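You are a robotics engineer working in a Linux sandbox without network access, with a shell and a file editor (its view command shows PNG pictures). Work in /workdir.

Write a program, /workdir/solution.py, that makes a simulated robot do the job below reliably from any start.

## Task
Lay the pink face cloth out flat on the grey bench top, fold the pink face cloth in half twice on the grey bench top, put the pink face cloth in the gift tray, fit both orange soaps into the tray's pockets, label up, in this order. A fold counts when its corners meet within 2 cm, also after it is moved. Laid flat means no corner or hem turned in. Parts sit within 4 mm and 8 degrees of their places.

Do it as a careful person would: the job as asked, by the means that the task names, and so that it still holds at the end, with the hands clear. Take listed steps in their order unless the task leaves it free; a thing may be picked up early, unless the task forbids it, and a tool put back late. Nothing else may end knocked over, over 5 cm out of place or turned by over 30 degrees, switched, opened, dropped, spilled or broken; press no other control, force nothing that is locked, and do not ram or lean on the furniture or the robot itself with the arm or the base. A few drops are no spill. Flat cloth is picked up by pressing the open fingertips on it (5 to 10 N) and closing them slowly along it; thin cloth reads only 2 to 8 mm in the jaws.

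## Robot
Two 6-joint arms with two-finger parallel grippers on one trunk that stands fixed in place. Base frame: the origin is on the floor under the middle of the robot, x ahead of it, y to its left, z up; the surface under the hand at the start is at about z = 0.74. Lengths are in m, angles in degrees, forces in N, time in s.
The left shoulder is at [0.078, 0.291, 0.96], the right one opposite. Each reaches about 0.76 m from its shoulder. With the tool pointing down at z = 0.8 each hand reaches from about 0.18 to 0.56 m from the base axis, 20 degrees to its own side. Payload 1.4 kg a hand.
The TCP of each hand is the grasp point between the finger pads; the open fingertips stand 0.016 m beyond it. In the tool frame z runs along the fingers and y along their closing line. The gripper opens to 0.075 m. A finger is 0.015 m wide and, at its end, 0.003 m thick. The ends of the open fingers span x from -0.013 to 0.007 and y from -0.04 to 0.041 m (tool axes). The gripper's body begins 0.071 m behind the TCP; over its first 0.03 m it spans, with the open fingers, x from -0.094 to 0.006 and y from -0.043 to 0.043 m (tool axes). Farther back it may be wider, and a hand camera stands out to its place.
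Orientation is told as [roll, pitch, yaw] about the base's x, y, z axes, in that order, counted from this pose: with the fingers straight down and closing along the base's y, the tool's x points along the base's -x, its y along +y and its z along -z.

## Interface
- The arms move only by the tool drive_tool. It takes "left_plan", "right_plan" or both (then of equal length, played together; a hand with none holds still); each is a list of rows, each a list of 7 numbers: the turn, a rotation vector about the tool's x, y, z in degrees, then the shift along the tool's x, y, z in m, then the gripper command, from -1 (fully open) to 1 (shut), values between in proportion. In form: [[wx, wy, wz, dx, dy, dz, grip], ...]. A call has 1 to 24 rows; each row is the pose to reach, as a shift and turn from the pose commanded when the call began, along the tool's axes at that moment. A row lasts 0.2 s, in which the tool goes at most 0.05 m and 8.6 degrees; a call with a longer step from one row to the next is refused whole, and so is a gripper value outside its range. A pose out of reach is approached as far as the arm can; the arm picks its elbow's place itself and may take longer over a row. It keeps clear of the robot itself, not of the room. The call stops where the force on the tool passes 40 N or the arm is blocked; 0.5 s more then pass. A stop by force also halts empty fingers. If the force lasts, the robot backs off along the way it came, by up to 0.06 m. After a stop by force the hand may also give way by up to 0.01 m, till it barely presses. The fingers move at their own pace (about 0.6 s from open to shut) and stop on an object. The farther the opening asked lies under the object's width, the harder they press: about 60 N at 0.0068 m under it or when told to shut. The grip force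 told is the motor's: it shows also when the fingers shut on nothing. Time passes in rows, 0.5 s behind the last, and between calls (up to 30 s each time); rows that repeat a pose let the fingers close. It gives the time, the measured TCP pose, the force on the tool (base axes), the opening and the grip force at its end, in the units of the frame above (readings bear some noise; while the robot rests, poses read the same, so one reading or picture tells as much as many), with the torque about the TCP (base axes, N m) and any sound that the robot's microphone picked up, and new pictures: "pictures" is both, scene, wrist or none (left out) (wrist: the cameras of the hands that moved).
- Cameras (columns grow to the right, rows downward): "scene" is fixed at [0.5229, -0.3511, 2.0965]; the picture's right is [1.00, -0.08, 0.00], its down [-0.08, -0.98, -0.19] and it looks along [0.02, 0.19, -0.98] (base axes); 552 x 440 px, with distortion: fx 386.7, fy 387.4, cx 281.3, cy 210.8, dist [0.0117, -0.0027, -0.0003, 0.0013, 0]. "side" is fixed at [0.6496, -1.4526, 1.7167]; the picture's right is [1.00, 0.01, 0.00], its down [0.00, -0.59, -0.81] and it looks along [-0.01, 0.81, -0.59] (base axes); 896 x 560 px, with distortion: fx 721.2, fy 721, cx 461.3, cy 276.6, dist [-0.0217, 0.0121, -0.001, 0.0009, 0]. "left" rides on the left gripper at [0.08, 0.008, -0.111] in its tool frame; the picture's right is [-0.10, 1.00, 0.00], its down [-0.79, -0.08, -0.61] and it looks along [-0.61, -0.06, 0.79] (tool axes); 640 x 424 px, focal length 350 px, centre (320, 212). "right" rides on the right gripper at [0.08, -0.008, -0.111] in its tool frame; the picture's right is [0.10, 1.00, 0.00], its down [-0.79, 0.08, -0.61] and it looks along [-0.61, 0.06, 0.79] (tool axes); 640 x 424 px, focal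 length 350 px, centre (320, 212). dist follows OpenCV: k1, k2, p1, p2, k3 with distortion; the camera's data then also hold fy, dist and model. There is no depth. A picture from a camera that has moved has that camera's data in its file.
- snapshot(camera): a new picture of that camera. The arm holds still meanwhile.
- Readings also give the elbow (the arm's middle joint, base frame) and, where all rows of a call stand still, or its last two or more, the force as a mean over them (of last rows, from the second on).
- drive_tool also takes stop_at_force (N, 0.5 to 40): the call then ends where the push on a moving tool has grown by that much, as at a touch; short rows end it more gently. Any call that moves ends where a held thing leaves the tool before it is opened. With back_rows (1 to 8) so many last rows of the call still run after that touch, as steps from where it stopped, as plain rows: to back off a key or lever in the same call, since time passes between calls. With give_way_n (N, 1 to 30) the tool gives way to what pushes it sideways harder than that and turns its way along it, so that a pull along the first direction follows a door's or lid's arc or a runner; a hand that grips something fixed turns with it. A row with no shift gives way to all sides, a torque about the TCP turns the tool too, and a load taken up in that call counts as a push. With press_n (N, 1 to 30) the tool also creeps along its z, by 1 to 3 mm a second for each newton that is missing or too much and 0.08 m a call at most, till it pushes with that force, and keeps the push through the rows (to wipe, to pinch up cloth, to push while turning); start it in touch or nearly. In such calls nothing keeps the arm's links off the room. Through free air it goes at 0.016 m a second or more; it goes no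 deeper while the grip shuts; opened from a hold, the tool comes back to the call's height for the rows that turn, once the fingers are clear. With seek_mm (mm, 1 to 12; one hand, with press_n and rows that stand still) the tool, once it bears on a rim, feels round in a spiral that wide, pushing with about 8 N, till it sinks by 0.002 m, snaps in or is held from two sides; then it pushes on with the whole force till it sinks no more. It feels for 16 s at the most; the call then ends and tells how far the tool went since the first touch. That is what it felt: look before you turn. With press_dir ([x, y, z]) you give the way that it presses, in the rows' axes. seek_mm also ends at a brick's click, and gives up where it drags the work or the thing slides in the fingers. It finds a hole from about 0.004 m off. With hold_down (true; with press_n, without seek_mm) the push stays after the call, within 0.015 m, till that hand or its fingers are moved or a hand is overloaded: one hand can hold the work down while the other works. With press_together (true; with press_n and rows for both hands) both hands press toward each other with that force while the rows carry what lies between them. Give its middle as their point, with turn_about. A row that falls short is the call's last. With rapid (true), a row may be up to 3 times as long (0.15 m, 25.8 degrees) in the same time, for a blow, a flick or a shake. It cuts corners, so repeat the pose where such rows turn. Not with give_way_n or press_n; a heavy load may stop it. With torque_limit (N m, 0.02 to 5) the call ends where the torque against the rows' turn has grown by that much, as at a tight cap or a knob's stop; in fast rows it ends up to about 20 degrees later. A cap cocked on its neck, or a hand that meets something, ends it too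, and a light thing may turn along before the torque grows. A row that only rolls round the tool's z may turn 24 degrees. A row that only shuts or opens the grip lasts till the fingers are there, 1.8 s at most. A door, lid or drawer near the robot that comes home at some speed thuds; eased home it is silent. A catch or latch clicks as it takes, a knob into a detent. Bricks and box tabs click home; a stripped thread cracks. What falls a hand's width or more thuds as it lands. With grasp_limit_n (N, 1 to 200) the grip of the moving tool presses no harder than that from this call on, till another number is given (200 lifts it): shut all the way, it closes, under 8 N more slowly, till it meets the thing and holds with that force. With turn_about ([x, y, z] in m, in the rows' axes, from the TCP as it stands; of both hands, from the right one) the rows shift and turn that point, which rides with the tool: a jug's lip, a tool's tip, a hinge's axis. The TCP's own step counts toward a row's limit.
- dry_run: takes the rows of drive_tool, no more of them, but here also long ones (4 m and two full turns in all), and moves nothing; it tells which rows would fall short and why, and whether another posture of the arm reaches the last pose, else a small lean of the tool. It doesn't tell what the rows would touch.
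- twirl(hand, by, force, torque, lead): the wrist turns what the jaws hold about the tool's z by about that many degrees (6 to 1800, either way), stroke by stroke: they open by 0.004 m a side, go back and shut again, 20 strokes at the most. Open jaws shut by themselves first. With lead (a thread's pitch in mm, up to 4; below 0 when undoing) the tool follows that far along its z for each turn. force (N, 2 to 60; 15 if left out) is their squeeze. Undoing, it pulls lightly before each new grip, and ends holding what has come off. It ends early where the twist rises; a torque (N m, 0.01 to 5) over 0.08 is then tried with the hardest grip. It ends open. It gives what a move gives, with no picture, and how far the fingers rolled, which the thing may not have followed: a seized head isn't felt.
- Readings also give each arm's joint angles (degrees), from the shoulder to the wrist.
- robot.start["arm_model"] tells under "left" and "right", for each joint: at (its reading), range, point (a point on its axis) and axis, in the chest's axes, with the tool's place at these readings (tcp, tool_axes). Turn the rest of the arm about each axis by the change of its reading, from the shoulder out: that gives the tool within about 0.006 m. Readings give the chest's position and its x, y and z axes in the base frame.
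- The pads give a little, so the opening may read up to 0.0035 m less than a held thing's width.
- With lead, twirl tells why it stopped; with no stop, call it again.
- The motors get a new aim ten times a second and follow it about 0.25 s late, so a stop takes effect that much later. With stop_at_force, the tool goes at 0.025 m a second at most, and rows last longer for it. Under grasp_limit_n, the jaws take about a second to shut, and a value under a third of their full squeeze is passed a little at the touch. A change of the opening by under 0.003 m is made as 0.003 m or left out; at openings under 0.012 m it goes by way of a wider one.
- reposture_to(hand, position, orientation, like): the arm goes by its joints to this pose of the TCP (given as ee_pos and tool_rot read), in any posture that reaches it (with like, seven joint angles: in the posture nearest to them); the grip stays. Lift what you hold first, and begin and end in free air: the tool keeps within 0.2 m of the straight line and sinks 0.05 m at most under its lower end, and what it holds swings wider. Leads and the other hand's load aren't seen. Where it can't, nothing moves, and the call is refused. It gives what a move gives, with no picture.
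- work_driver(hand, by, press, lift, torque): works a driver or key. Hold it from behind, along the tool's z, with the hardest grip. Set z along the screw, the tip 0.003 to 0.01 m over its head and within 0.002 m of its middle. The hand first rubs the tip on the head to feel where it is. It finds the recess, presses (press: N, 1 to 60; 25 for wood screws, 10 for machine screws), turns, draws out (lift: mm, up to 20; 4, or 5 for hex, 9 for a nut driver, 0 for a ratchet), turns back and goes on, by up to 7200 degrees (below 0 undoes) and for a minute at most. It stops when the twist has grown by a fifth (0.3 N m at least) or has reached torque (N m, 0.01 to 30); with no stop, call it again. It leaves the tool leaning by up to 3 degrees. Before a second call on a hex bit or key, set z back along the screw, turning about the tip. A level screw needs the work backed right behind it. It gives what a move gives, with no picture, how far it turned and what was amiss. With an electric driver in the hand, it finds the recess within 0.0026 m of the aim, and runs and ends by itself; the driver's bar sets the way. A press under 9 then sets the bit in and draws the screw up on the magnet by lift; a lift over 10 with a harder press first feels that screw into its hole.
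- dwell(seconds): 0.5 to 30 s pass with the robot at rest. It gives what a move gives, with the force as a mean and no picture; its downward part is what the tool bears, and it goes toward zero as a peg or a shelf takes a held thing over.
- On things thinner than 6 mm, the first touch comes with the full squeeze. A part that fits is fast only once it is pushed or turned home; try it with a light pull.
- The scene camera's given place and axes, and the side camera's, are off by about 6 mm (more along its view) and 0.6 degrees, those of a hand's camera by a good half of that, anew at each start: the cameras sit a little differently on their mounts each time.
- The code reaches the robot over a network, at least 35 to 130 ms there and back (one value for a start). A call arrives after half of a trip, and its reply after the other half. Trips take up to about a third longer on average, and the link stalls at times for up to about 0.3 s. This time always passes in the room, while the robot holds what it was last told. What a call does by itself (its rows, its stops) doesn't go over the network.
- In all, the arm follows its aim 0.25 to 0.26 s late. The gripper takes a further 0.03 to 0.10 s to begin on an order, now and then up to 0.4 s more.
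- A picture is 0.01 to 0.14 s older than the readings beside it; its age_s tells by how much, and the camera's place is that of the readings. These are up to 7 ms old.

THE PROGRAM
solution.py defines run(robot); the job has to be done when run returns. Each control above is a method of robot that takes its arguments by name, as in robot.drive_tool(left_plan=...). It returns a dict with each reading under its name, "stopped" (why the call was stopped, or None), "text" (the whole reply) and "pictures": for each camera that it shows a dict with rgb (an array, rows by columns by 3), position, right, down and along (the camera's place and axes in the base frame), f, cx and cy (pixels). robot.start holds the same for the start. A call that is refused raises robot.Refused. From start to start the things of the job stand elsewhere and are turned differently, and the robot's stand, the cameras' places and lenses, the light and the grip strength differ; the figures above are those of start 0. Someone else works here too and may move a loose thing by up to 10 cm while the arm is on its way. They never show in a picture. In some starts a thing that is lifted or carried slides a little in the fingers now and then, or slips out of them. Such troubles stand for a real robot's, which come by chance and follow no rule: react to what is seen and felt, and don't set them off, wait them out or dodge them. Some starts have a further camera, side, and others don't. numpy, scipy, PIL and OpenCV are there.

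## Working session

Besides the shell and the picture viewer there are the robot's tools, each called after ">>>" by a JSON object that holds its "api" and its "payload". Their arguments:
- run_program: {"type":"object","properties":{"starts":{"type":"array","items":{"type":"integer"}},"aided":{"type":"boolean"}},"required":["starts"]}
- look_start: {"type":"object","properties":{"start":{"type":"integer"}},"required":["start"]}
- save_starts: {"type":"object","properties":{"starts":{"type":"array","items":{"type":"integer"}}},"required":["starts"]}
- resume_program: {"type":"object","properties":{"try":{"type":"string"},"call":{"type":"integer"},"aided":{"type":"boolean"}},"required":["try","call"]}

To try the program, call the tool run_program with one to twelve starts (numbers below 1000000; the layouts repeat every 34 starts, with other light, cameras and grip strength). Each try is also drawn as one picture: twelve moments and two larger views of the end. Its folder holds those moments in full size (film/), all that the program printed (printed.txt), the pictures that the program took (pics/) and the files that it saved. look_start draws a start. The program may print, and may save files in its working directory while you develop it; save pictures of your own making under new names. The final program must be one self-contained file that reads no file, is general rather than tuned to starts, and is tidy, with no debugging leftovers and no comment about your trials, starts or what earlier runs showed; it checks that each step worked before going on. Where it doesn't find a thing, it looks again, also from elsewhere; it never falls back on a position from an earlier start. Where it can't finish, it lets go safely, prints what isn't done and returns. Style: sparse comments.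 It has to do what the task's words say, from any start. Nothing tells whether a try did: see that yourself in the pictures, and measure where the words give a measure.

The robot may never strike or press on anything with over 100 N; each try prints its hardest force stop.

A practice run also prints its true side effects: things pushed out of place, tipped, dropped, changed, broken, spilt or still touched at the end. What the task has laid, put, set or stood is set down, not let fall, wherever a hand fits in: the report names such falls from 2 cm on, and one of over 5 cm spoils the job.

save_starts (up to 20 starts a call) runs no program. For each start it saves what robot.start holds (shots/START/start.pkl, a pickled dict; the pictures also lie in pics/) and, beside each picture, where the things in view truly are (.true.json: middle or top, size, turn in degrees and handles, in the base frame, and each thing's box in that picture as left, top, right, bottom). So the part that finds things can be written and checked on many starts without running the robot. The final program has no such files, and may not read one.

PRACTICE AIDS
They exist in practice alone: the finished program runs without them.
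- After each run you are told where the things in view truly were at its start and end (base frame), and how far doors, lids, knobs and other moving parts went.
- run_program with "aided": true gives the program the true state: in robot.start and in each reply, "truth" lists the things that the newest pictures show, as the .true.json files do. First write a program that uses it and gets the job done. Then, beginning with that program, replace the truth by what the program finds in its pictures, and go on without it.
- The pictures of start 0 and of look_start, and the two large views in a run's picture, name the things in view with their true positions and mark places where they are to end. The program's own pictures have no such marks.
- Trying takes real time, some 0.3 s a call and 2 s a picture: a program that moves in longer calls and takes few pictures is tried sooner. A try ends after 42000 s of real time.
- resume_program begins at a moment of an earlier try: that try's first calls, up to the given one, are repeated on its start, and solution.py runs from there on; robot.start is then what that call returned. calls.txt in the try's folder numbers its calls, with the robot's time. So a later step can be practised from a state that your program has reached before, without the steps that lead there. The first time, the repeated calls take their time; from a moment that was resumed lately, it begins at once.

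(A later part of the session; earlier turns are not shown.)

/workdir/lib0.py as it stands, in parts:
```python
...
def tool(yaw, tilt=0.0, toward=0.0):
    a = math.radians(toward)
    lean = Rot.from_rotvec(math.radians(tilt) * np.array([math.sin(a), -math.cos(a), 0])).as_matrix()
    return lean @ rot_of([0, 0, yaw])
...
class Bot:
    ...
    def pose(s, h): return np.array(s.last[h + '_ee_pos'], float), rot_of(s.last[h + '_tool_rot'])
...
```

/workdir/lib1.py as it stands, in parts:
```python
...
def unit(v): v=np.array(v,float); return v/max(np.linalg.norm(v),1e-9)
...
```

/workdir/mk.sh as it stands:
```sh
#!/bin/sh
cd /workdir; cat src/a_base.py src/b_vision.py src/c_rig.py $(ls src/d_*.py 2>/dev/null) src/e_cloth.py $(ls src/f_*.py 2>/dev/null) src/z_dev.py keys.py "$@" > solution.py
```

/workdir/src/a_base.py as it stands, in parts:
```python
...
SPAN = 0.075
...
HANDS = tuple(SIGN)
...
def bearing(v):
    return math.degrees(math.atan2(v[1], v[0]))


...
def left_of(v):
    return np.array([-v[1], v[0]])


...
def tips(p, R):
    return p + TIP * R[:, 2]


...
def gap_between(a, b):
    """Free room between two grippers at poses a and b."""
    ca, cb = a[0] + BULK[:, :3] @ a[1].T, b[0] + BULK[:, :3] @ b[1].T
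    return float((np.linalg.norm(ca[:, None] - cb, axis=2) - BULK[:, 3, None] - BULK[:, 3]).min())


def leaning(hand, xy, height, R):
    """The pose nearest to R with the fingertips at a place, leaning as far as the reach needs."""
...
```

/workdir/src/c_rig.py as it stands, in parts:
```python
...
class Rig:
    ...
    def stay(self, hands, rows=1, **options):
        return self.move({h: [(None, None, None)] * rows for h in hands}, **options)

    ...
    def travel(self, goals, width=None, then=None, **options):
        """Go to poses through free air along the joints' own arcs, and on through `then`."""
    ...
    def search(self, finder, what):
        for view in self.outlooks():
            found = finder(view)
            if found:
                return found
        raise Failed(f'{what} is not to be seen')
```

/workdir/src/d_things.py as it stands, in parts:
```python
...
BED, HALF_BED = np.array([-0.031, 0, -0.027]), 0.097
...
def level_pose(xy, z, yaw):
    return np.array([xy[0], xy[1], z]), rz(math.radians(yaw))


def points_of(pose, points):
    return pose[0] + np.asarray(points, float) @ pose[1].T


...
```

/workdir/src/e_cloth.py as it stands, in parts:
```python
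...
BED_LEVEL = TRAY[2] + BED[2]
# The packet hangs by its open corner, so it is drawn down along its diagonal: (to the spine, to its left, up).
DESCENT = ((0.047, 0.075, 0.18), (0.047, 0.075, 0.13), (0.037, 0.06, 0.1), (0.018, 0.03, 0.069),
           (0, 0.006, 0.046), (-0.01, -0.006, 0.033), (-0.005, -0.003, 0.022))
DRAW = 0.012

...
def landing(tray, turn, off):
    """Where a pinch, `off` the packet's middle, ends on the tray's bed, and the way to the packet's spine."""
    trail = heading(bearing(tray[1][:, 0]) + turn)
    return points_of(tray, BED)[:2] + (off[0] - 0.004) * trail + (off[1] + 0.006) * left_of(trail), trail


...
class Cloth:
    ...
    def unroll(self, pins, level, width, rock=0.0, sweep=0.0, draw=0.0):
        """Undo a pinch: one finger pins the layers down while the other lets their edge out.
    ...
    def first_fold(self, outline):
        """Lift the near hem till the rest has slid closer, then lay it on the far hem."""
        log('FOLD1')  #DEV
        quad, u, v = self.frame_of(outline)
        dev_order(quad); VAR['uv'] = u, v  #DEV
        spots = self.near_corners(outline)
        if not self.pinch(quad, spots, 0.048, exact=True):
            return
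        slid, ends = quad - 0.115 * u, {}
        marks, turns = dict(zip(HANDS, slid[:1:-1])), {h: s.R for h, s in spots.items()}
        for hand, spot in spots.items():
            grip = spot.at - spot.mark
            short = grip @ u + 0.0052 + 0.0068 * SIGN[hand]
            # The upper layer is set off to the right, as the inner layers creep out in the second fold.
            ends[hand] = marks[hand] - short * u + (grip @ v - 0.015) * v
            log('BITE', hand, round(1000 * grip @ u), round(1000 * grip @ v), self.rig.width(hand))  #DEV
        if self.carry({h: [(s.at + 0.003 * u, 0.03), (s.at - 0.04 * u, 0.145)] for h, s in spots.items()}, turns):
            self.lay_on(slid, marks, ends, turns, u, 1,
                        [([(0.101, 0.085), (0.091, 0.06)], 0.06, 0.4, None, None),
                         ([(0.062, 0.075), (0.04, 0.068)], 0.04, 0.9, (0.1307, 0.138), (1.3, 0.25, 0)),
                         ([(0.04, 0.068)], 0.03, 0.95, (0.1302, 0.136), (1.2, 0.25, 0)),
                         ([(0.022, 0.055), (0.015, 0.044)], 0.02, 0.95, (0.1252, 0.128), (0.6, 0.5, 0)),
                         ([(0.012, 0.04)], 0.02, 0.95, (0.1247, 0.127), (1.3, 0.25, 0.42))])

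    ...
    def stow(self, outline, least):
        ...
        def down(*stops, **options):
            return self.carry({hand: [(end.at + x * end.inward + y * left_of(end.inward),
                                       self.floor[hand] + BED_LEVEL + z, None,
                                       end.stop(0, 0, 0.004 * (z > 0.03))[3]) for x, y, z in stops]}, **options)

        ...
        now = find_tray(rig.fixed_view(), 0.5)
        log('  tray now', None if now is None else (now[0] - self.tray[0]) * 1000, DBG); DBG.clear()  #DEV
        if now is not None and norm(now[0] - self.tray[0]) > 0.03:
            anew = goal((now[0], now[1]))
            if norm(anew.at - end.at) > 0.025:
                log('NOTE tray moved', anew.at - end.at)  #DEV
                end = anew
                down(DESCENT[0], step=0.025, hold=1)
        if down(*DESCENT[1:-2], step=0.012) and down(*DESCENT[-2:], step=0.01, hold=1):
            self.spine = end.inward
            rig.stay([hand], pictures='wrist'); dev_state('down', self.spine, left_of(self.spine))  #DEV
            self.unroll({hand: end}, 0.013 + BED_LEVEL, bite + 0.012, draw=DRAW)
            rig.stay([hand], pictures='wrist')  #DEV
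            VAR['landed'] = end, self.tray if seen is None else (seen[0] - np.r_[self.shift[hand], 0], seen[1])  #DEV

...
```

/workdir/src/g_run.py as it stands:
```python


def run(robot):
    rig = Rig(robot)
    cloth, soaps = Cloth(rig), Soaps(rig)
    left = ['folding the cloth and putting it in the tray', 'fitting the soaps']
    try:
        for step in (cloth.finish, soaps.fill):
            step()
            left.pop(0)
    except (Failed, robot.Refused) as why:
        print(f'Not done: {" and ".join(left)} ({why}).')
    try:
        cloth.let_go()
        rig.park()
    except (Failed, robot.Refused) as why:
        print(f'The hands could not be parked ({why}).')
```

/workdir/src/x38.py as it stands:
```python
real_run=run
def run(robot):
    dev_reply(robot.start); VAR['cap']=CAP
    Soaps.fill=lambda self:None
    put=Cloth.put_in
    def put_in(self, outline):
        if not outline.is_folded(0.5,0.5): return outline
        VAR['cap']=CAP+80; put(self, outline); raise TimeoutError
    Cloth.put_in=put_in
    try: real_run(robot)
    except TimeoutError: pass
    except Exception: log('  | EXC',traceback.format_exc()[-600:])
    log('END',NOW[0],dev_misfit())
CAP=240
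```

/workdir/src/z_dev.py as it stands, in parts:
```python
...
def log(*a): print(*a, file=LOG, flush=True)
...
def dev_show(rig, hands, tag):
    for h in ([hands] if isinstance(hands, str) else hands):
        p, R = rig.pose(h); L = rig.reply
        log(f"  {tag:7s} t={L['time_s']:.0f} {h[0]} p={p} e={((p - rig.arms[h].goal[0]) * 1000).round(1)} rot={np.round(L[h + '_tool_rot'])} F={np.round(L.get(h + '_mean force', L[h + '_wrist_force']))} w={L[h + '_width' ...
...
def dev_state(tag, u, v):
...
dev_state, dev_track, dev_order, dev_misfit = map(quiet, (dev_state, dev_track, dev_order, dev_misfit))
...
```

```bash
cd /workdir; cat src/x39.py src/x40.py | cut -c1-230; for r in 059 060 061; do echo "=== $r"; grep -h -E "^VARIANT|^ST (fold2|stow)" runs/${r}_*/log.txt | cut -c1-150 | head -40; done
```

```text
def hanging(robot, floor):
    dev_reply(robot.start); VAR['cap'] = 1e9
    rig = Rig(robot); job = Cloth(rig)
    for h in HANDS:
        p, R = rig.pose(h)
        rig.reply = robot.reposture_to(hand=h, position=p.tolist(), orientation=Rot.from_matrix(R @ DOWN).as_euler('xyz', degrees=True).tolist())
        rig.arms[h].sent = rig.arms[h].goal = (p, R)
    rig.arms['right'].width = 0.0012
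    job.floor['right'] = floor
    VAR['pairs'] = dict(left=(ORD[2], ORD[3]), right=(ORD[1], ORD[0]))
    return rig, job
def run(robot):
    try:
        rig, job = hanging(robot, 0.0069)
        hand = 'right'; w = heading(180)
        end = Spot(np.array([0.46, 0.03]), None, tool(90, 20), w, 0.008, 0.012)
        def shot(tag):
            rig.stay(HANDS, pictures='wrist'); dev_state(tag, w, left_of(w)); dev_show(rig, hand, tag)
        def down(*stops, **options):
            return job.carry({hand: [(end.at + x * w + y * left_of(w), job.floor[hand] + z, None, end.stop(0, 0, 0.004 * (z > 0.03))[3]) for x, y, z in stops]}, **options)
        down(DESCENT[0], step=0.025, hold=1)
        rig.travel({'left': leaning('left', (0.46, 0.2), 0.1, tool(-90, 35))}, SPAN)
        down(*DESCENT[1:-2], step=0.012)
        rig.move({'left': [(*leaning('left', (0.465, 0.1), 0.045, tool(-90, 35)), None)]}); shot('d1')
        down(*DESCENT[-2:], step=0.01, hold=1); shot('down')
        for wd in np.linspace(0.014, 0.066, 7):
            xy, z, _, R = end.stop(wd, job.floor[hand] + 0.013)
            job.carry({hand: [(xy, z, wd, R)]}); shot('open')
        rig.rise([hand], 0.06); shot('up')
    except Exception: log('  | EXC',traceback.format_exc()[-600:])
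    log('END',NOW[0])
ORD=[3,2,1,0]
def cycle(self, outline, V):
    log('STOW'); log('VARIANT', V)
    rig, hand, bite = self.rig, 'right', V.get('bite', 0.054)
    quad, u, v = self.frame_of(outline, self.spine)
    at = quad[1] + V.get('inset', 0.02) * unit(quad[0] - quad[1]) + bite * u
    w = left_of(self.ahead); home = self.place(0.13, -0.08); yaw = bearing(u) - 90
    turns = self.steady(hand, (at - 0.025 * u, yaw, 8), (at, yaw, 40), (home + 0.06 * w, 0, 40), (home, 0, 35), (home - 0.025 * w, 0, 10), least=VAR['least'])
    if not turns: return self.slide(quad, self.place(0.08, -0.06))
    R = tool(yaw, pitch_of(turns[0])); log('  plans', [(0, round(pitch_of(R)), 0)])
    spot = Spot(at, quad[1] + 0.02 * v, R, u, V.get('step', 0.012))
    if not self.pinch(quad, {hand: spot}, min(bite + 0.018, 0.074), 4, True, 8.0): return
    rig.stay([hand], pictures='wrist'); dev_state('held', u, v)
    if rig.width(hand) < 0.005:
        log('NOTE thin', rig.width(hand)); return self.unroll({hand: spot}, 0.013, bite + 0.012)
    end = Spot(home, None, tool(0, pitch_of(R)), w, 0.008, spot.trim)
    def down(*stops, **options):
        return self.carry({hand: [(end.at + x * w + y * left_of(w), self.floor[hand] + z, None, end.stop(0, 0, 0.004 * (z > 0.03))[3]) for x, y, z in stops]}, **options)
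    self.carry({hand: [(spot.at + x * u, z) for x, z in ((0.005, 0.045), (0.025, 0.095), (0.03, 0.18))]}, {hand: spot.stop(0, 0)[3]})
    D = V.get('D', DESCENT)
    down(D[0], step=0.025, hold=1)
    down(*D[1:5], step=0.012)
    down(*D[5:], step=0.01, hold=1, pictures='wrist'); dev_state('down', w, left_of(w))
    self.unroll({hand: end}, V.get('level', 0.013), min(bite + 0.012, 0.074), draw=V.get('draw', 0.0))
    self.spine = w
real_run=run
def run(robot):
    dev_reply(robot.start); VAR['cap']=CAP
    key=int(abs(robot.start['pictures']['scene']['position'][0])*1e4)
    VAR['least']=(6,12,16)[key//7%3]
    Soaps.fill=lambda self:None
    def put_in(self, outline):
        if not outline.is_folded(0.5,0.5): return outline
        VAR['cap']=1e9
        for i in range(N):
            if not 0.2 < outline.area / CLOTH ** 2 < 0.34: break
            k=(i+key)%len(VARIANTS)
            outline = self.attempt(cycle, self, outline, dict(VARIANTS[k],k=k))
            dev_state('stow', self.spine, left_of(self.spine)); log('BED area', round(outline.area / CLOTH ** 2, 3))
        raise TimeoutError
    Cloth.put_in=put_in
    try: real_run(robot)
    except TimeoutError: pass
    except Exception: log('  | EXC',traceback.format_exc()[-600:])
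    log('END',NOW[0])
CAP=240; N=6
H=DESCENT[:4]
VARIANTS=[dict(D=H+((0.01,0.01,0.046),(0,0,0.032),(0,0,0.026)),level=0.021),
 dict(D=H+((0.01,0.01,0.05),(0,0,0.038),(0,0,0.032)),level=0.029),
 dict(D=H+((0.004,0.01,0.046),(-0.006,0,0.033),(-0.003,0,0.026)),level=0.021,inset=0.014,draw=0.006)]
=== 059
=== 060
ST fold2 B[-12, 0] C[-13, 2] D[4, 17] max=23 z [3, 7, 23, 29] A [-5, -492] top 44 t=205
VARIANT {'D': ((0.047, 0.075, 0.18), (0.047, 0.075, 0.13), (0.037, 0.06, 0.1), (0.018, 0.03, 0.069), (0.0, 0.006, 0.046), (-0.01, -0.006, 0.033), (-0.
ST stow B[-14, 3] C[-17, 4] D[-2, 13] max=17 z [3, 5, 14, 27] A [39, -486] top 40 t=249
VARIANT {'draw': 0.02, 'k': 2}
ST stow B[-14, 7] C[-15, 8] D[2, 12] max=17 z [3, 3, 14, 26] A [37, -488] top 40 t=292
VARIANT {'k': 0}
ST stow B[-14, 8] C[-14, 8] D[0, 13] max=16 z [3, 3, 13, 25] A [48, -495] top 40 t=336
VARIANT {'D': ((0.047, 0.075, 0.18), (0.047, 0.075, 0.13), (0.037, 0.06, 0.1), (0.018, 0.03, 0.069), (0.0, 0.006, 0.046), (-0.01, -0.006, 0.033), (-0.
ST stow B[-14, 9] C[-13, 8] D[2, 10] max=17 z [3, 3, 15, 26] A [49, -495] top 40 t=380
VARIANT {'draw': 0.02, 'k': 2}
ST stow B[-14, 10] C[-13, 10] D[1, 10] max=17 z [3, 3, 14, 27] A [49, -495] top 40 t=423
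VARIANT {'k': 0}
ST stow B[-18, 12] C[-18, 11] D[-5, 11] max=22 z [3, 3, 13, 26] A [45, -495] top 39 t=466
ST fold2 B[-8, -9] C[-14, -10] D[3, -1] max=20 z [3, 9, 19, 27] A [42, -454] top 48 t=189
VARIANT {'k': 0}
ST stow B[-9, -5] C[-16, -4] D[-1, 2] max=16 z [3, 4, 11, 25] A [24, -465] top 42 t=229
VARIANT {'D': ((0.047, 0.075, 0.18), (0.047, 0.075, 0.13), (0.037, 0.06, 0.1), (0.018, 0.03, 0.069), (0.0, 0.006, 0.046), (-0.01, -0.006, 0.033), (-0.
ST stow B[-17, 1] C[-19, 1] D[-3, 3] max=19 z [5, 3, 13, 25] A [21, -468] top 41 t=271
VARIANT {'draw': 0.02, 'k': 2}
ST stow B[-26, 10] C[-26, 10] D[-13, 13] max=28 z [5, 3, 12, 24] A [38, -475] top 41 t=313
VARIANT {'k': 0}
ST stow B[-28, 12] C[-27, 15] D[-15, 16] max=31 z [3, 3, 10, 25] A [31, -464] top 39 t=352
VARIANT {'D': ((0.047, 0.075, 0.18), (0.047, 0.075, 0.13), (0.037, 0.06, 0.1), (0.018, 0.03, 0.069), (0.0, 0.006, 0.046), (-0.01, -0.006, 0.033), (-0.
ST stow B[-31, 19] C[-29, 24] D[-15, 25] max=38 z [3, 3, 10, 25] A [24, -472] top 37 t=392
VARIANT {'draw': 0.02, 'k': 2}
ST stow B[-32, 27] C[-29, 31] D[-12, 31] max=42 z [5, 3, 12, 24] A [29, -469] top 35 t=433
ST fold2 B[-4, -5] C[-4, 3] D[9, 15] max=23 z [3, 8, 26, 23] A [-1, -483] top 45 t=174
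VARIANT {'k': 0}
ST stow B[-10, -2] C[-10, 5] D[6, 8] max=19 z [3, 4, 17, 24] A [19, -472] top 37 t=216
VARIANT {'D': ((0.047, 0.075, 0.18), (0.047, 0.075, 0.13), (0.037, 0.06, 0.1), (0.018, 0.03, 0.069), (0.0, 0.006, 0.046), (-0.01, -0.006, 0.033), (-0.
ST stow B[-11, 2] C[-10, 5] D[5, 9] max=17 z [3, 3, 15, 25] A [25, -480] top 39 t=259
VARIANT {'draw': 0.02, 'k': 2}
ST stow B[-13, 5] C[-12, 10] D[4, 11] max=18 z [3, 3, 15, 25] A [33, -481] top 38 t=301
VARIANT {'k': 0}
ST stow B[-15, 6] C[-14, 12] D[0, 12] max=18 z [3, 3, 14, 25] A [37, -490] top 40 t=344
VARIANT {'D': ((0.047, 0.075, 0.18), (0.047, 0.075, 0.13), (0.037, 0.06, 0.1), (0.018, 0.03, 0.069), (0.0, 0.006, 0.046), (-0.01, -0.006, 0.033), (-0.
ST stow B[-19, 10] C[-14, 17] D[3, 16] max=23 z [3, 3, 18, 25] A [38, -500] top 41 t=388
VARIANT {'draw': 0.02, 'k': 2}
ST stow B[-21, 19] C[-11, 18] D[6, 16] max=28 z [3, 4, 20, 25] A [31, -486] top 41 t=431
ST fold2 B[-11, 3] C[-11, 13] D[0, 12] max=17 z [3, 9, 23, 23] A [9, -471] top 43 t=192
=== 061
ST fold2 B[-10, -5] C[-8, -1] D[6, -1] max=17 z [3, 9, 24, 23] A [-55, -478] top 46 t=199
VARIANT {'D': ((0.055, 0.075, 0.18), (0.055, 0.075, 0.13), (0.045, 0.06, 0.1), (0.028, 0.032, 0.069), (0.01, 0.01, 0.046), (0, 0, 0.032), (0, 0, 0.026
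ST stow B[-9, -5] C[-9, 1] D[8, -2] max=17 z [4, 7, 17, 22] A [39, -487] top 38 t=240
VARIANT {'D': ((0.055, 0.075, 0.18), (0.055, 0.075, 0.13), (0.045, 0.06, 0.1), (0.028, 0.032, 0.069), (0.01, 0.01, 0.05), (0, 0, 0.038), (0, 0, 0.032)
ST stow B[-10, -4] C[-9, 2] D[7, 0] max=17 z [3, 5, 15, 22] A [48, -503] top 36 t=289
VARIANT {'D': ((0.055, 0.075, 0.18), (0.055, 0.075, 0.13), (0.045, 0.06, 0.1), (0.028, 0.032, 0.069), (0.004, 0.01, 0.046), (-0.006, 0, 0.033), (-0.00
ST stow B[-11, 0] C[-12, 4] D[4, 1] max=16 z [3, 3, 15, 23] A [44, -483] top 34 t=334
VARIANT {'D': ((0.055, 0.075, 0.18), (0.055, 0.075, 0.13), (0.045, 0.06, 0.1), (0.028, 0.032, 0.069), (0.01, 0.01, 0.046), (0, 0, 0.032), (0, 0, 0.026
ST stow B[-12, 1] C[-11, 6] D[5, 0] max=17 z [3, 3, 13, 22] A [46, -483] top 36 t=375
VARIANT {'D': ((0.055, 0.075, 0.18), (0.055, 0.075, 0.13), (0.045, 0.06, 0.1), (0.028, 0.032, 0.069), (0.01, 0.01, 0.05), (0, 0, 0.038), (0, 0, 0.032)
ST stow B[-14, 1] C[-13, 4] D[3, -1] max=17 z [3, 3, 13, 23] A [49, -492] top 36 t=418
VARIANT {'D': ((0.055, 0.075, 0.18), (0.055, 0.075, 0.13), (0.045, 0.06, 0.1), (0.028, 0.032, 0.069), (0.004, 0.01, 0.046), (-0.006, 0, 0.033), (-0.00
ST stow B[-15, 3] C[-13, 7] D[3, -1] max=18 z [3, 3, 14, 24] A [49, -487] top 36 t=460
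ST fold2 B[-11, -2] C[-17, -5] D[-7, 2] max=17 z [3, 8, 19, 25] A [57, -447] top 43 t=196
VARIANT {'D': ((0.055, 0.075, 0.18), (0.055, 0.075, 0.13), (0.045, 0.06, 0.1), (0.028, 0.032, 0.069), (0.004, 0.01, 0.046), (-0.006, 0, 0.033), (-0.00
ST stow B[-12, 3] C[-16, 1] D[-4, 4] max=16 z [3, 3, 11, 22] A [41, -449] top 42 t=241
VARIANT {'D': ((0.055, 0.075, 0.18), (0.055, 0.075, 0.13), (0.045, 0.06, 0.1), (0.028, 0.032, 0.069), (0.01, 0.01, 0.046), (0, 0, 0.032), (0, 0, 0.026
ST stow B[-19, 8] C[-21, 3] D[-10, 8] max=21 z [6, 3, 10, 23] A [53, -460] top 41 t=286
VARIANT {'D': ((0.055, 0.075, 0.18), (0.055, 0.075, 0.13), (0.045, 0.06, 0.1), (0.028, 0.032, 0.069), (0.01, 0.01, 0.05), (0, 0, 0.038), (0, 0, 0.032)
ST stow B[-25, 16] C[-21, 9] D[-10, 15] max=30 z [3, 3, 13, 24] A [57, -471] top 40 t=330
VARIANT {'D': ((0.055, 0.075, 0.18), (0.055, 0.075, 0.13), (0.045, 0.06, 0.1), (0.028, 0.032, 0.069), (0.004, 0.01, 0.046), (-0.006, 0, 0.033), (-0.00
ST stow B[-32, 18] C[-27, 15] D[-15, 20] max=37 z [3, 3, 12, 24] A [66, -462] top 37 t=379
VARIANT {'D': ((0.055, 0.075, 0.18), (0.055, 0.075, 0.13), (0.045, 0.06, 0.1), (0.028, 0.032, 0.069), (0.01, 0.01, 0.046), (0, 0, 0.032), (0, 0, 0.026
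ST stow B[-31, 30] C[-22, 27] D[-10, 31] max=43 z [3, 3, 13, 22] A [62, -467] top 38 t=422
VARIANT {'D': ((0.055, 0.075, 0.18), (0.055, 0.075, 0.13), (0.045, 0.06, 0.1), (0.028, 0.032, 0.069), (0.01, 0.01, 0.05), (0, 0, 0.038), (0, 0, 0.032)
ST stow B[-31, 29] C[-14, 20] D[0, 22] max=42 z [4, 3, 12, 22] A [45, -451] top 38 t=465
ST fold2 B[3, -14] C[-15, 11] D[14, 1] max=31 z [3, 6, 27, 23] A [14, -479] top 44 t=161
VARIANT {'D': ((0.055, 0.075, 0.18), (0.055, 0.075, 0.13), (0.045, 0.06, 0.1), (0.028, 0.032, 0.069), (0.01, 0.01, 0.05), (0, 0, 0.038), (0, 0, 0.032)
ST stow B[-5, -4] C[-18, 11] D[13, 3] max=32 z [3, 8, 23, 24] A [35, -478] top 38 t=203
VARIANT {'D': ((0.055, 0.075, 0.18), (0.055, 0.075, 0.13), (0.045, 0.06, 0.1), (0.028, 0.032, 0.069), (0.004, 0.01, 0.046), (-0.006, 0, 0.033), (-0.00
ST stow B[-11, 1] C[-16, 17] D[13, 4] max=32 z [3, 6, 23, 23] A [22, -482] top 37 t=251
VARIANT {'D': ((0.055, 0.075, 0.18), (0.055, 0.075, 0.13), (0.045, 0.06, 0.1), (0.028, 0.032, 0.069), (0.01, 0.01, 0.046), (0, 0, 0.032), (0, 0, 0.026
ST stow B[-11, 4] C[-16, 21] D[13, 8] max=32 z [4, 7, 20, 22] A [33, -489] top 39 t=291
VARIANT {'D': ((0.055, 0.075, 0.18), (0.055, 0.075, 0.13), (0.045, 0.06, 0.1), (0.028, 0.032, 0.069), (0.01, 0.01, 0.05), (0, 0, 0.038), (0, 0, 0.032)
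ST stow B[-14, 6] C[-14, 20] D[13, 8] max=30 z [4, 6, 21, 23] A [33, -490] top 39 t=332
VARIANT {'D': ((0.055, 0.075, 0.18), (0.055, 0.075, 0.13), (0.045, 0.06, 0.1), (0.028, 0.032, 0.069), (0.004, 0.01, 0.046), (-0.006, 0, 0.033), (-0.00
ST stow B[-15, 11] C[-13, 21] D[15, 8] max=31 z [4, 4, 21, 23] A [32, -482] top 39 t=373
VARIANT {'D': ((0.055, 0.075, 0.18), (0.055, 0.075, 0.13), (0.045, 0.06, 0.1), (0.028, 0.032, 0.069), (0.01, 0.01, 0.046), (0, 0, 0.032), (0, 0, 0.026
ST stow B[-14, 13] C[-11, 22] D[14, 8] max=29 z [4, 4, 16, 24] A [21, -480] top 40 t=413
ST fold2 B[-14, 1] C[-16, 10] D[3, 12] max=20 z [3, 11, 20, 28] A [-1, -481] top 46 t=201
```

```bash
cd /workdir; for r in 064 065; do echo "=== $r"; grep -h -E "^VARIANT|^ST (fold2|stow|down|held)" runs/${r}_*/log.txt | cut -c1-170 | head -40; done; ls *.py | tr '\n' ' '; grep -n "DESCENT = " -A2 v/e_cloth_066.py
```

```text
=== 064
=== 065
ST held B[-30, -2] C[-40, 7] D[-28, 11] max=42 z [9, 8, 21, 19] A [-177, -683] top 47 t=254
al.py an.py an2.py an3.py an4.py an5.py an6.py an7.py an8.py an9.py bt.py cd.py cr.py cs.py cy.py cy2.py e1.py e2.py e3.py e4.py e5.py e6.py ex.py ex2.py f1.py f1v.py f2.py f3.py fake.py fm.py g1.py g2.py g3.py geo.py h2.py hp.py hq.py hv.py j1.py jv.py keys.py kin.py ld.py lib0.py lib1.py lp.py lq.py lv.py lv2.py mc.py mk43.py mm.py mont.py ov.py pk.py ps.py pv.py q.py q2.py r1.py r10.py r11.py r12.py r13.py r14.py r15.py r16.py r17.py r18.py r19.py r2.py r20.py r21.py r22.py r23.py r24.py r25.py r26.py r27.py r28.py r29.py r3.py r30.py r31.py r4.py r5.py r6.py r7.py r8.py r9.py solution.py strip.py sv.py t1.py t10.py t11.py t12.py t2.py t3.py t4.py t5.py t6.py t7.py t8.py t9.py t_scene.py t_tips.py tl.py vv.py vw.py vw2.py wv.py 8:DESCENT = ((0.055, 0.075, 0.18), (0.055, 0.075, 0.13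), (0.045, 0.06, 0.1), (0.028, 0.032, 0.069),
9-           (0.012, 0.012, 0.044), (0.002, 0.002, 0.029), (0, 0, 0.022))
10-
```

```bash
cd /workdir; cat > cy3.py <<'E'
import re,glob,sys,numpy as np
def nums(s): return [float(x) for x in re.findall(r'-?\d+\.?\d*',s)]
def cycles(run):
    out=[]
    for f in sorted(glob.glob(f'runs/{run}_start*/log.txt')):
        prev=None;i=0;V=None
        for l in open(f):
            if l.startswith('VARIANT'): V=eval(l[8:])
            if l.startswith('ST fold2') and 'max=' in l: prev=np.array(nums(l[9:])[:6]); i=0
            if l.startswith('ST stow') and 'max=' in l and V is not None:
                n=np.array(nums(l[8:])[:6]); out.append((f.split('/')[1],i,V['k'],n-prev,prev)); prev=n; i+=1
    return out
if __name__=='__main__':
  for run in sys.argv[1:]:
    C=[c for c in cycles(run) if abs(c[3]).max()<40]
    for k in sorted({c[2] for c in C}):
        for first in (True,False):
            d=np.array([c[3] for c in C if c[2]==k and (c[1]==0)==first])
            if len(d): print(run,'k',k,'first' if first else 'later',len(d),d.mean(0).round(1),d.std(0).round(1))
    for c in C:
        if c[1]==0: print('  ',c[0],c[2],c[4].astype(int),c[3].astype(int))
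E
python3 cy3.py 060 061
```

```text
060 k 0 first 6 [-2.   3.3 -4.   2.3 -3.2 -2.7] [2.1 1.2 2.5 2.6 1.2 4.2]
060 k 0 later 18 [-2.3 -0.2 -2.4 -0.6 -2.3 -1.1] [3.5 3.7 3.7 3.3 4.5 3.4]
060 k 1 first 4 [ 1.2  4.2  1.   1.8  1.8 -3.8] [ 7.6  2.2 10.2  1.1 10.   2.9]
060 k 1 later 20 [-0.   2.8  0.8  1.   1.4  0.1] [8.6 2.4 3.2 3.  3.4 3. ]
060 k 2 first 2 [-2.   5.  -2.5  4.  -1.5 -1.5] [0.  0.  2.5 0.  0.5 0.5]
060 k 2 later 22 [-4.2  3.3 -1.7  3.  -1.5  1.1] [8.9 3.7 4.3 3.6 4.3 3.5]
   060_start681 1 [-12   0 -13   2   4  17] [-2  3 -4  2 -6 -4]
   060_start682 0 [ -8  -9 -14 -10   3  -1] [-1  4 -2  6 -4  3]
   060_start684 0 [-4 -5 -4  3  9 15] [-6  3 -6  2 -3 -7]
   060_start686 2 [-11   3 -11  13   0  12] [-2  5 -5  4 -2 -1]
   060_start688 0 [-14  -1 -10   5   1  12] [ 0  3 -6 -2 -3 -9]
   060_start690 2 [ -8  -9 -10  -3   4   9] [-2  5  0  4 -1 -2]
   060_start693 1 [-9 -3 -7 -4  3  0] [-6  3 -9  3 -7  1]
   060_start694 1 [-16   3 -11  -2 -10  21] [14  3 18  2 18 -7]
   060_start696 0 [-14   0 -15   8  -6   8] [-2  1 -3  1 -5 -3]
   060_start700 1 [-12  -3  -8  -7   2   5] [-1  8 -1  0  2 -5]
   060_start703 0 [-10  -3  -5  -3   3   4] [-3  5 -7  5 -3  1]
   060_start707 0 [-14   4 -12   0   4   6] [ 0  4  0  2 -1 -1]
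061 k 0 first 4 [-0.2  3.  -0.8  4.5 -0.5 -0.5] [1.8 2.5 3.2 1.8 3.3 1.5]
061 k 0 later 20 [-3.2  2.6 -1.3  1.4 -1.6  0.5] [5.5 7.9 4.7 7.3 5.5 7.8]
061 k 1 first 4 [-4.5  6.8 -3.5  4.8 -3.   2.2] [3.5 2.9 1.8 3.8 4.1 2.2]
061 k 1 later 20 [-6.  -0.  -2.7 -2.2 -3.3 -2.6] [7.1 9.  8.7 8.2 9.3 8.7]
061 k 2 first 4 [-3.2  4.  -1.5  3.2 -1.  -1. ] [1.8 0.7 2.2 1.9 3.1 4.3]
061 k 2 later 20 [-2.9  4.3 -1.8  1.8 -2.5  0. ] [10.1  5.1 11.1  5.  10.7  5.5]
   061_start715 0 [-10  -5  -8  -1   6  -1] [ 1  0 -1  2  2 -1]
   061_start716 2 [-11  -2 -17  -5  -7   2] [-1  5  1  6  3  2]
   061_start718 1 [  3 -14 -15  11  14   1] [-8 10 -3  0 -1  2]
   061_start720 0 [-14   1 -16  10   3  12] [ 2  2  4  4  0 -2]
   061_start722 2 [-15  12 -16  10  -8  11] [-2  4 -1  4 -4  3]
   061_start724 2 [ -6  -8 -14  -8   0   5] [-5  4 -1  2  1 -8]
   061_start727 1 [-13  -2  -9  -7  -3   8] [-1  7 -4  9  0  5]
   061_start728 1 [-16   2 -10   0  16   1] [ -8   8  -6   8 -10   3]
   061_start730 1 [-15   0 -12  -2  -1   4] [-1  2 -1  2 -1 -1]
   061_start734 0 [-14  -2  -5 -12  -1   3] [-2  7 -5  7 -6  2]
   061_start737 0 [-11   1 -10   0   3   8] [-2  3 -1  5  2 -1]
   061_start741 2 [-8 -2 -6 -4  8  2] [-5  3 -5  1 -4 -1]
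```

```bash
cd /workdir; cat > cy4.py <<'E'
import re,glob,sys,numpy as np
np.set_printoptions(suppress=True,precision=2,linewidth=170)
def nums(s): return [float(x) for x in re.findall(r'-?\d+\.?\d*',s)]
def stows(run):
    out=[]
    for f in sorted(glob.glob(f'runs/{run}_start*/log.txt')):
        c=None;prev=None;n=0
        for l in open(f):
            l=l.replace('np.float64','')
            if l.startswith('ST fold2') and 'max=' in l: prev=np.array(nums(l[9:])[:6])
            if l.startswith('STOW'): c=dict(name=f.split('/')[1],prev=prev,i=n,again=0,carry=[])
            if c is None: continue
            if l.startswith('VARIANT'): c['V']=eval(l[8:])
            if l.startswith('  plans'):
                p=eval(l[8:]); 
                if p: c['pitch']=min(p)[1]; c['cost']=min(p)[0]
            if l.startswith('  tray [') : c['trayz']=nums(l)[2]
            if l.startswith('NOTE again'): c['again']+=1
            if l.startswith('  gauge'): c['gin'],c['gside'],c['glevel']=nums(l)
            if l.startswith('  LEVEL'): c['bench'],c['step'],c['trim']=nums(l)[1:]
            if l.startswith('  pinch'): c['w']=float(re.search(r'w=([\d.]+)',l)[1])*1000; c['ez']=nums(l.split('e=')[1])[2]; c['p']=nums(l.split('p=')[1])[:3]; c['rot']=nums(l.split('rot=')[1])[:3]
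            if l.startswith('  carry'): c['carry'].append(nums(l.split('p=')[1])[:9])
            if l.startswith('ST held') and 'max=' in l: c['held']=np.array(nums(l[7:])[:6])
            if l.startswith('ST down') and 'max=' in l: c['down']=np.array(nums(l[7:])[:6]); c['dz']=nums(l[7:])[7:11]; c['nd']=len(c['carry'])
            if l.startswith('ST stow') and 'max=' in l and prev is not None and 'held' in c:
                c['fin']=np.array(nums(l[8:])[:6]); c['d']=c['fin']-prev; c['z']=nums(l[8:])[7:11]; prev=c['fin']; out.append(c); n+=1
            if l.startswith('BED along'): c['bed']=nums(l)[:4]
    return out
if __name__=='__main__':
  for runs in (['056','057','058'],['068','074'],['060'],['061']):
    S=[c for r in runs for c in stows(r) if c['i']==0 and abs(c['d']).max()<22]
    print(runs,len(S),'d',np.mean([c['d'] for c in S],0),np.std([c['d'] for c in S],0))
    print('   held-prev',np.mean([c['held']-c['prev'] for c in S],0),'down-held',np.mean([c['down']-c['held'] for c in S if 'down' in c],0), 'dz',np.mean([c['dz'] for c in S if 'dz' in c],0),'z',np.mean([c['z'] for c in S],0))
    for k in ('pitch','trayz','again','gin','gside','glevel','bench','step','trim','w','ez'):
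        T=[c for c in S if k in c]
        if len(T)>5:
            x=np.array([c[k] for c in T]); print('  ',k.ljust(7),f'{x.mean():5.1f} {x.std():4.1f}',np.array([np.corrcoef(x,[c['d'][j] for c in T])[0,1] for j in range(6)]))
    for j in range(4):
        T=[c for c in S if 'bed' in c]
        if len(T)>5:
            x=np.array([c['bed'][j] for c in T]); print('   bed',j,f'  {x.mean():5.1f} {x.std():4.1f}',np.array([np.corrcoef(x,[c['d'][j] for c in T])[0,1] for j in range(6)]))
E
python3 cy4.py 2>&1 | grep -v Warn
```

```text
  c /= stddev[:, None]
  c /= stddev[None, :]
['056', '057', '058'] 33 d [ 0.45 -0.82 -2.18 -1.82 -1.39 -7.82] [4.62 2.6  4.87 3.07 6.07 4.11]
   held-prev [  9.48  -2.    -1.06  -0.85 -13.64  -3.15] down-held [ 1.3  -0.82  3.39 -0.61  5.   -1.76] dz [28.94 40.79 56.06 67.18] z [ 8.12  9.42 18.48 28.94]
   pitch    12.4  4.1 [ 0.02  0.04  0.03 -0.05 -0.01 -0.2 ]
   trayz   254.2 367.1 [-0.03 -0.45 -0.17 -0.42 -0.19 -0.38]
   again     0.3  0.5 [-0.19 -0.02 -0.15  0.   -0.16  0.08]
   gin      -1.7  2.1 [ 0.01  0.21 -0.01  0.44 -0.08  0.14]
   gside     0.8  1.6 [ 0.05  0.06  0.01 -0.17  0.16 -0.17]
   glevel   10.6  1.5 [-0.42 -0.13 -0.31 -0.04 -0.29  0.24]
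   bench     4.2  2.1 [-0.01 -0.24 -0.09 -0.01  0.06  0.14]
   step      9.6  1.4 [-0.46 -0.13 -0.32 -0.06 -0.32  0.2 ]
   trim      0.5  1.1 [-0.46 -0.13 -0.32 -0.06 -0.32  0.2 ]
   w        10.7  0.7 [-0.19  0.1  -0.19  0.27 -0.22  0.38]
   ez        6.3  3.1 [-0.54 -0.12 -0.41 -0.06 -0.25  0.17]
   bed 0   -73.7 10.4 [-0.43  0.11 -0.37  0.39 -0.44  0.39]
   bed 1    71.9 10.2 [-0.61  0.12 -0.38  0.14 -0.35  0.32]
   bed 2   -69.5 11.0 [-0.09  0.31 -0.06  0.36 -0.11  0.48]
   bed 3    81.2 11.7 [-0.26  0.03 -0.18  0.08 -0.13  0.38]
['068', '074'] 24 d [ 2.5  -0.21  1.33 -2.38  3.96 -8.92] [4.11 2.53 5.27 4.   7.06 4.08]
   held-prev [  6.    -0.83  -4.12   0.83 -16.67  -3.04] down-held [ 1.25 -0.08  3.83  0.25  4.83 -1.29] dz [28.25 38.54 54.54 65.29] z [ 8.   10.29 19.54 27.62]
   pitch    14.3  4.8 [-0.05 -0.38 -0.25  0.16 -0.27  0.16]
   trayz   384.6 388.5 [ 0.16 -0.35 -0.06 -0.33 -0.1  -0.49]
   again     0.2  0.5 [ 0.01  0.03 -0.31  0.1  -0.14  0.05]
   gin      -1.7  1.7 [-0.22  0.4  -0.43  0.61 -0.44  0.28]
   gside     0.2  2.0 [ 0.09  0.25 -0.04  0.03  0.08  0.27]
   glevel   10.7  1.5 [ 0.25  0.12  0.23 -0.35  0.35 -0.16]
   bench     4.4  2.2 [-0.01 -0.12  0.   -0.22  0.05 -0.19]
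   step      9.9  1.3 [ 0.28 -0.03  0.17 -0.34  0.29 -0.13]
   trim      0.8  1.0 [ 0.28 -0.03  0.17 -0.33  0.29 -0.12]
   w        11.0  0.8 [-0.12  0.48  0.01  0.31 -0.02  0.29]
   ez        6.4  3.0 [ 0.14 -0.2  -0.05 -0.32  0.07 -0.07]
   bed 0   -91.3  6.3 [-0.26 -0.1  -0.46  0.27 -0.46  0.26]
   bed 1    54.7  8.1 [-0.19 -0.03 -0.16  0.07 -0.21  0.44]
   bed 2   -78.5  8.7 [-0.08  0.23 -0.04  0.11  0.14 -0.23]
   bed 3    70.7  7.7 [-0.11 -0.09  0.14 -0.39  0.29 -0.16]
['060'] 12 d [-0.92  3.92 -2.08  2.42 -1.25 -2.83] [4.87 1.66 6.64 2.1  6.25 3.53]
   held-prev [  7.08  -1.08  -1.5   -0.25 -13.92  -3.5 ] down-held [ 2.17 -0.92  4.58 -0.92  6.08 -0.5 ] dz [20.92 33.17 47.   58.58] z [ 3.25  4.83 14.67 24.17]
   pitch    13.2  4.4 [-0.5  -0.1  -0.57 -0.05 -0.55  0.13]
   again     0.0  0.0 [nan nan nan nan nan nan]
   gin      -1.1  2.0 [ 0.18 -0.04  0.23 -0.44  0.21 -0.64]
   gside     0.9  1.2 [ 0.33 -0.11  0.13 -0.22  0.17 -0.23]
   glevel   10.6  1.0 [-0.1   0.09  0.03  0.27 -0.02 -0.11]
   bench     4.2  3.1 [-0.24  0.11 -0.4   0.2  -0.33  0.27]
   step      9.6  1.1 [-0.34  0.02 -0.25  0.21 -0.3  -0.05]
   trim      0.5  0.8 [-0.34  0.02 -0.25  0.21 -0.29 -0.06]
   w        10.6  0.6 [-0.74  0.37 -0.64  0.07 -0.58  0.11]
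   ez        6.1  3.0 [-0.45  0.09 -0.35  0.27 -0.36  0.08]
['061'] 12 d [-2.67  4.58 -1.92  4.17 -1.5   0.25] [3.06 2.78 2.72 2.76 3.66 3.24]
   held-prev [  8.75  -2.33  -2.83  -0.42 -13.    -5.08] down-held [ 0.83  0.33  3.08  0.    4.33 -0.08] dz [24.25 34.5  53.17 58.42] z [ 3.5   4.67 16.33 23.42]
   pitch    13.7  4.1 [-0.32 -0.03 -0.06 -0.08 -0.04 -0.48]
   again     0.1  0.3 [ 0.07 -0.17  0.1   0.09  0.29 -0.12]
   gin      -2.1  1.9 [ 0.2   0.15 -0.07  0.38 -0.19  0.15]
   gside     1.1  1.8 [ 0.11 -0.4  -0.07 -0.08  0.28 -0.04]
   glevel   10.5  1.2 [ 0.26 -0.23  0.37 -0.43  0.33 -0.2 ]
   bench     4.2  2.9 [ 0.41 -0.54  0.35  0.04  0.34 -0.32]
   step      9.6  1.1 [ 0.13 -0.25  0.36 -0.48  0.32 -0.41]
   trim      0.5  0.9 [ 0.12 -0.22  0.35 -0.46  0.31 -0.39]
   w        10.4  1.0 [ 0.69 -0.48  0.25  0.22  0.45 -0.17]
   ez        6.0  2.8 [ 0.11 -0.26  0.44 -0.53  0.56 -0.47]
```

```bash
cd /workdir; grep -n "return points_of(tray, BED)" v/e_cloth_066.py; python3 - <<'E'
s=open('src/e_cloth.py').read()
def rep(a,b):
    global s
    assert s.count(a)==1,(a,s.count(a)); s=s.replace(a,b)
rep("(grip @ v - 0.015) * v","(grip @ v - 0.018) * v")
rep("""DESCENT = ((0.047, 0.075, 0.18), (0.047, 0.075, 0.13), (0.037, 0.06, 0.1), (0.018, 0.03, 0.069),
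           (0, 0.006, 0.046), (-0.01, -0.006, 0.033), (-0.005, -0.003, 0.022))
DRAW = 0.012""","""DESCENT = ((0.055, 0.075, 0.18), (0.055, 0.075, 0.13), (0.045, 0.06, 0.1), (0.028, 0.032, 0.069),
           (0.01, 0.01, 0.046), (0, 0, 0.032), (0, 0, 0.026))
DRAW = 0.0""")
rep("(off[0] - 0.004) * trail + (off[1] + 0.006)","(off[0] - 0.006) * trail + (off[1] - 0.003)")
rep("self.unroll({hand: end}, 0.013 + BED_LEVEL, bite + 0.012, draw=DRAW)","self.unroll({hand: end}, 0.021 + BED_LEVEL, bite + 0.012, draw=DRAW)")
rep("        if down(*DESCENT[1:-2], step=0.012) and","        if VAR.get('watch'): return VAR['watch'](self, down, end, bite)  #DEV\n        if down(*DESCENT[1:-2], step=0.012) and")
open('src/e_cloth.py','w').write(s)
E
cat > src/x48.py <<'E'
def watch(self, down, end, bite):
    rig, w = self.rig, end.inward; self.spine = w
    bed = points_of(self.tray, BED)[:2]
    d = unit(np.array([0.4, 0.3]) - bed)
    for dist in (0.24, 0.28, 0.32, 0.36, 0.4):
        try: goal = leaning('left', bed + dist * d, 0.1, tool(bearing(-d), 25))
        except Failed: continue
        if gap_between(goal, rig.arms['right'].goal) > 0.06 and rig.travel({'left': goal}, SPAN): break
    else: log('NOTE no view')
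    B = np.array([w, left_of(w)])
    def shot(tag):
        rig.stay(HANDS, pictures='wrist'); dev_state(tag, w, left_of(w)); dev_show(rig, 'right', tag)
        c = TRUTH['pink face cloth']; true = level_pose(TRUTH['wooden gift tray']['centre'], 0.772, TRUTH['wooden gift tray']['yaw']); b = points_of(true, BED)
        log('HULL', tag, [(np.r_[B @ (np.array(p[:2]) - b[:2]), p[2] - 0.745] * 1000).round().astype(int).tolist() for p in c['corners']], 'tip', (B @ (tips(*rig.pose('right'))[:2] - b[:2]) * 1000).round())
    shot('d0')
    for k, stop in enumerate(DESCENT[1:-2]):
        down(stop, step=0.012); shot(f'd{k + 1}')
    down(*DESCENT[-2:], step=0.01, hold=1); shot('down')
    self.unroll({'right': end}, 0.021 + BED_LEVEL, bite + 0.012, draw=DRAW); shot('up')
VAR['watch'] = watch
E
./mk.sh src/g_run.py src/x38.py src/x48.py; W=0.0104 SEQ="[0,1,2,3,4,4,6]" python3 fake.py 4 | tail -3; grep EXC -A12 log.txt; tail -12 log.txt | cut -c1-200
```

```text
57:    return points_of(tray, BED)[:2] + off[0] * trail + (off[1] + 0.003) * left_of(trail), trail
4 261.9999999999999
ST down B[25, 157] C[162, 156] D[134, 37] max=225 z [3, 3, 6, 2] A [-17, -696] top 53 t=251
  down    t=251 r p=[ 0.497 -0.226  0.746] e=[0.1 0.2 0.5] rot=[ 27. -14.   4.] F=[ 0. -1. -1.] w=0.0104 ff=50
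HULL down [[434, -151, 1], [296, -149, -2], [265, -351, 8], [420, -321, 16]] tip [-23. -59.]
  carry   t=254 r p=[ 0.502 -0.253  0.744] e=[ 0.1 -0.   0.5] rot=[  3. -16.  10.] F=[ 0. -1. -1.] w=0.066 ff=0
  carry   t=255 r p=[ 0.503 -0.253  0.792] e=[0.7 0.  1.2] rot=[  3. -16.  10.] F=[ 0. -1. -1.] w=0.066 ff=0
ST up B[25, 157] C[162, 156] D[134, 37] max=225 z [3, 3, 6, 2] A [-17, -696] top 53 t=256
  up      t=256 r p=[ 0.503 -0.253  0.792] e=[0.7 0.  1.2] rot=[  3. -16.  10.] F=[ 0. -1. -1.] w=0.066 ff=0
HULL up [[434, -151, 1], [296, -149, -2], [265, -351, 8], [420, -321, 16]] tip [-56. -59.]
LOOK t=262/5 area=0.27 angles=[99, 92, 83, 100] open=0.48 top=0.793 oc=[[0.624, 0.242, 0.742], [0.502, 0.247, 0.746], [0.527, 0.112, 0.743], [0.686, 0.118, 0.743]]
ST stow B[25, 157] C[162, 156] D[134, 37] max=225 z [3, 3, 6, 2] A [-17, -696] top 53 t=262
BED along -69.0 73.0 across -69.0 73.0 area 0.274 overhang -0.024 tray [ 0.445 -0.244]
END 261.9999999999999  tray [0.444, -0.238] -79.0
```

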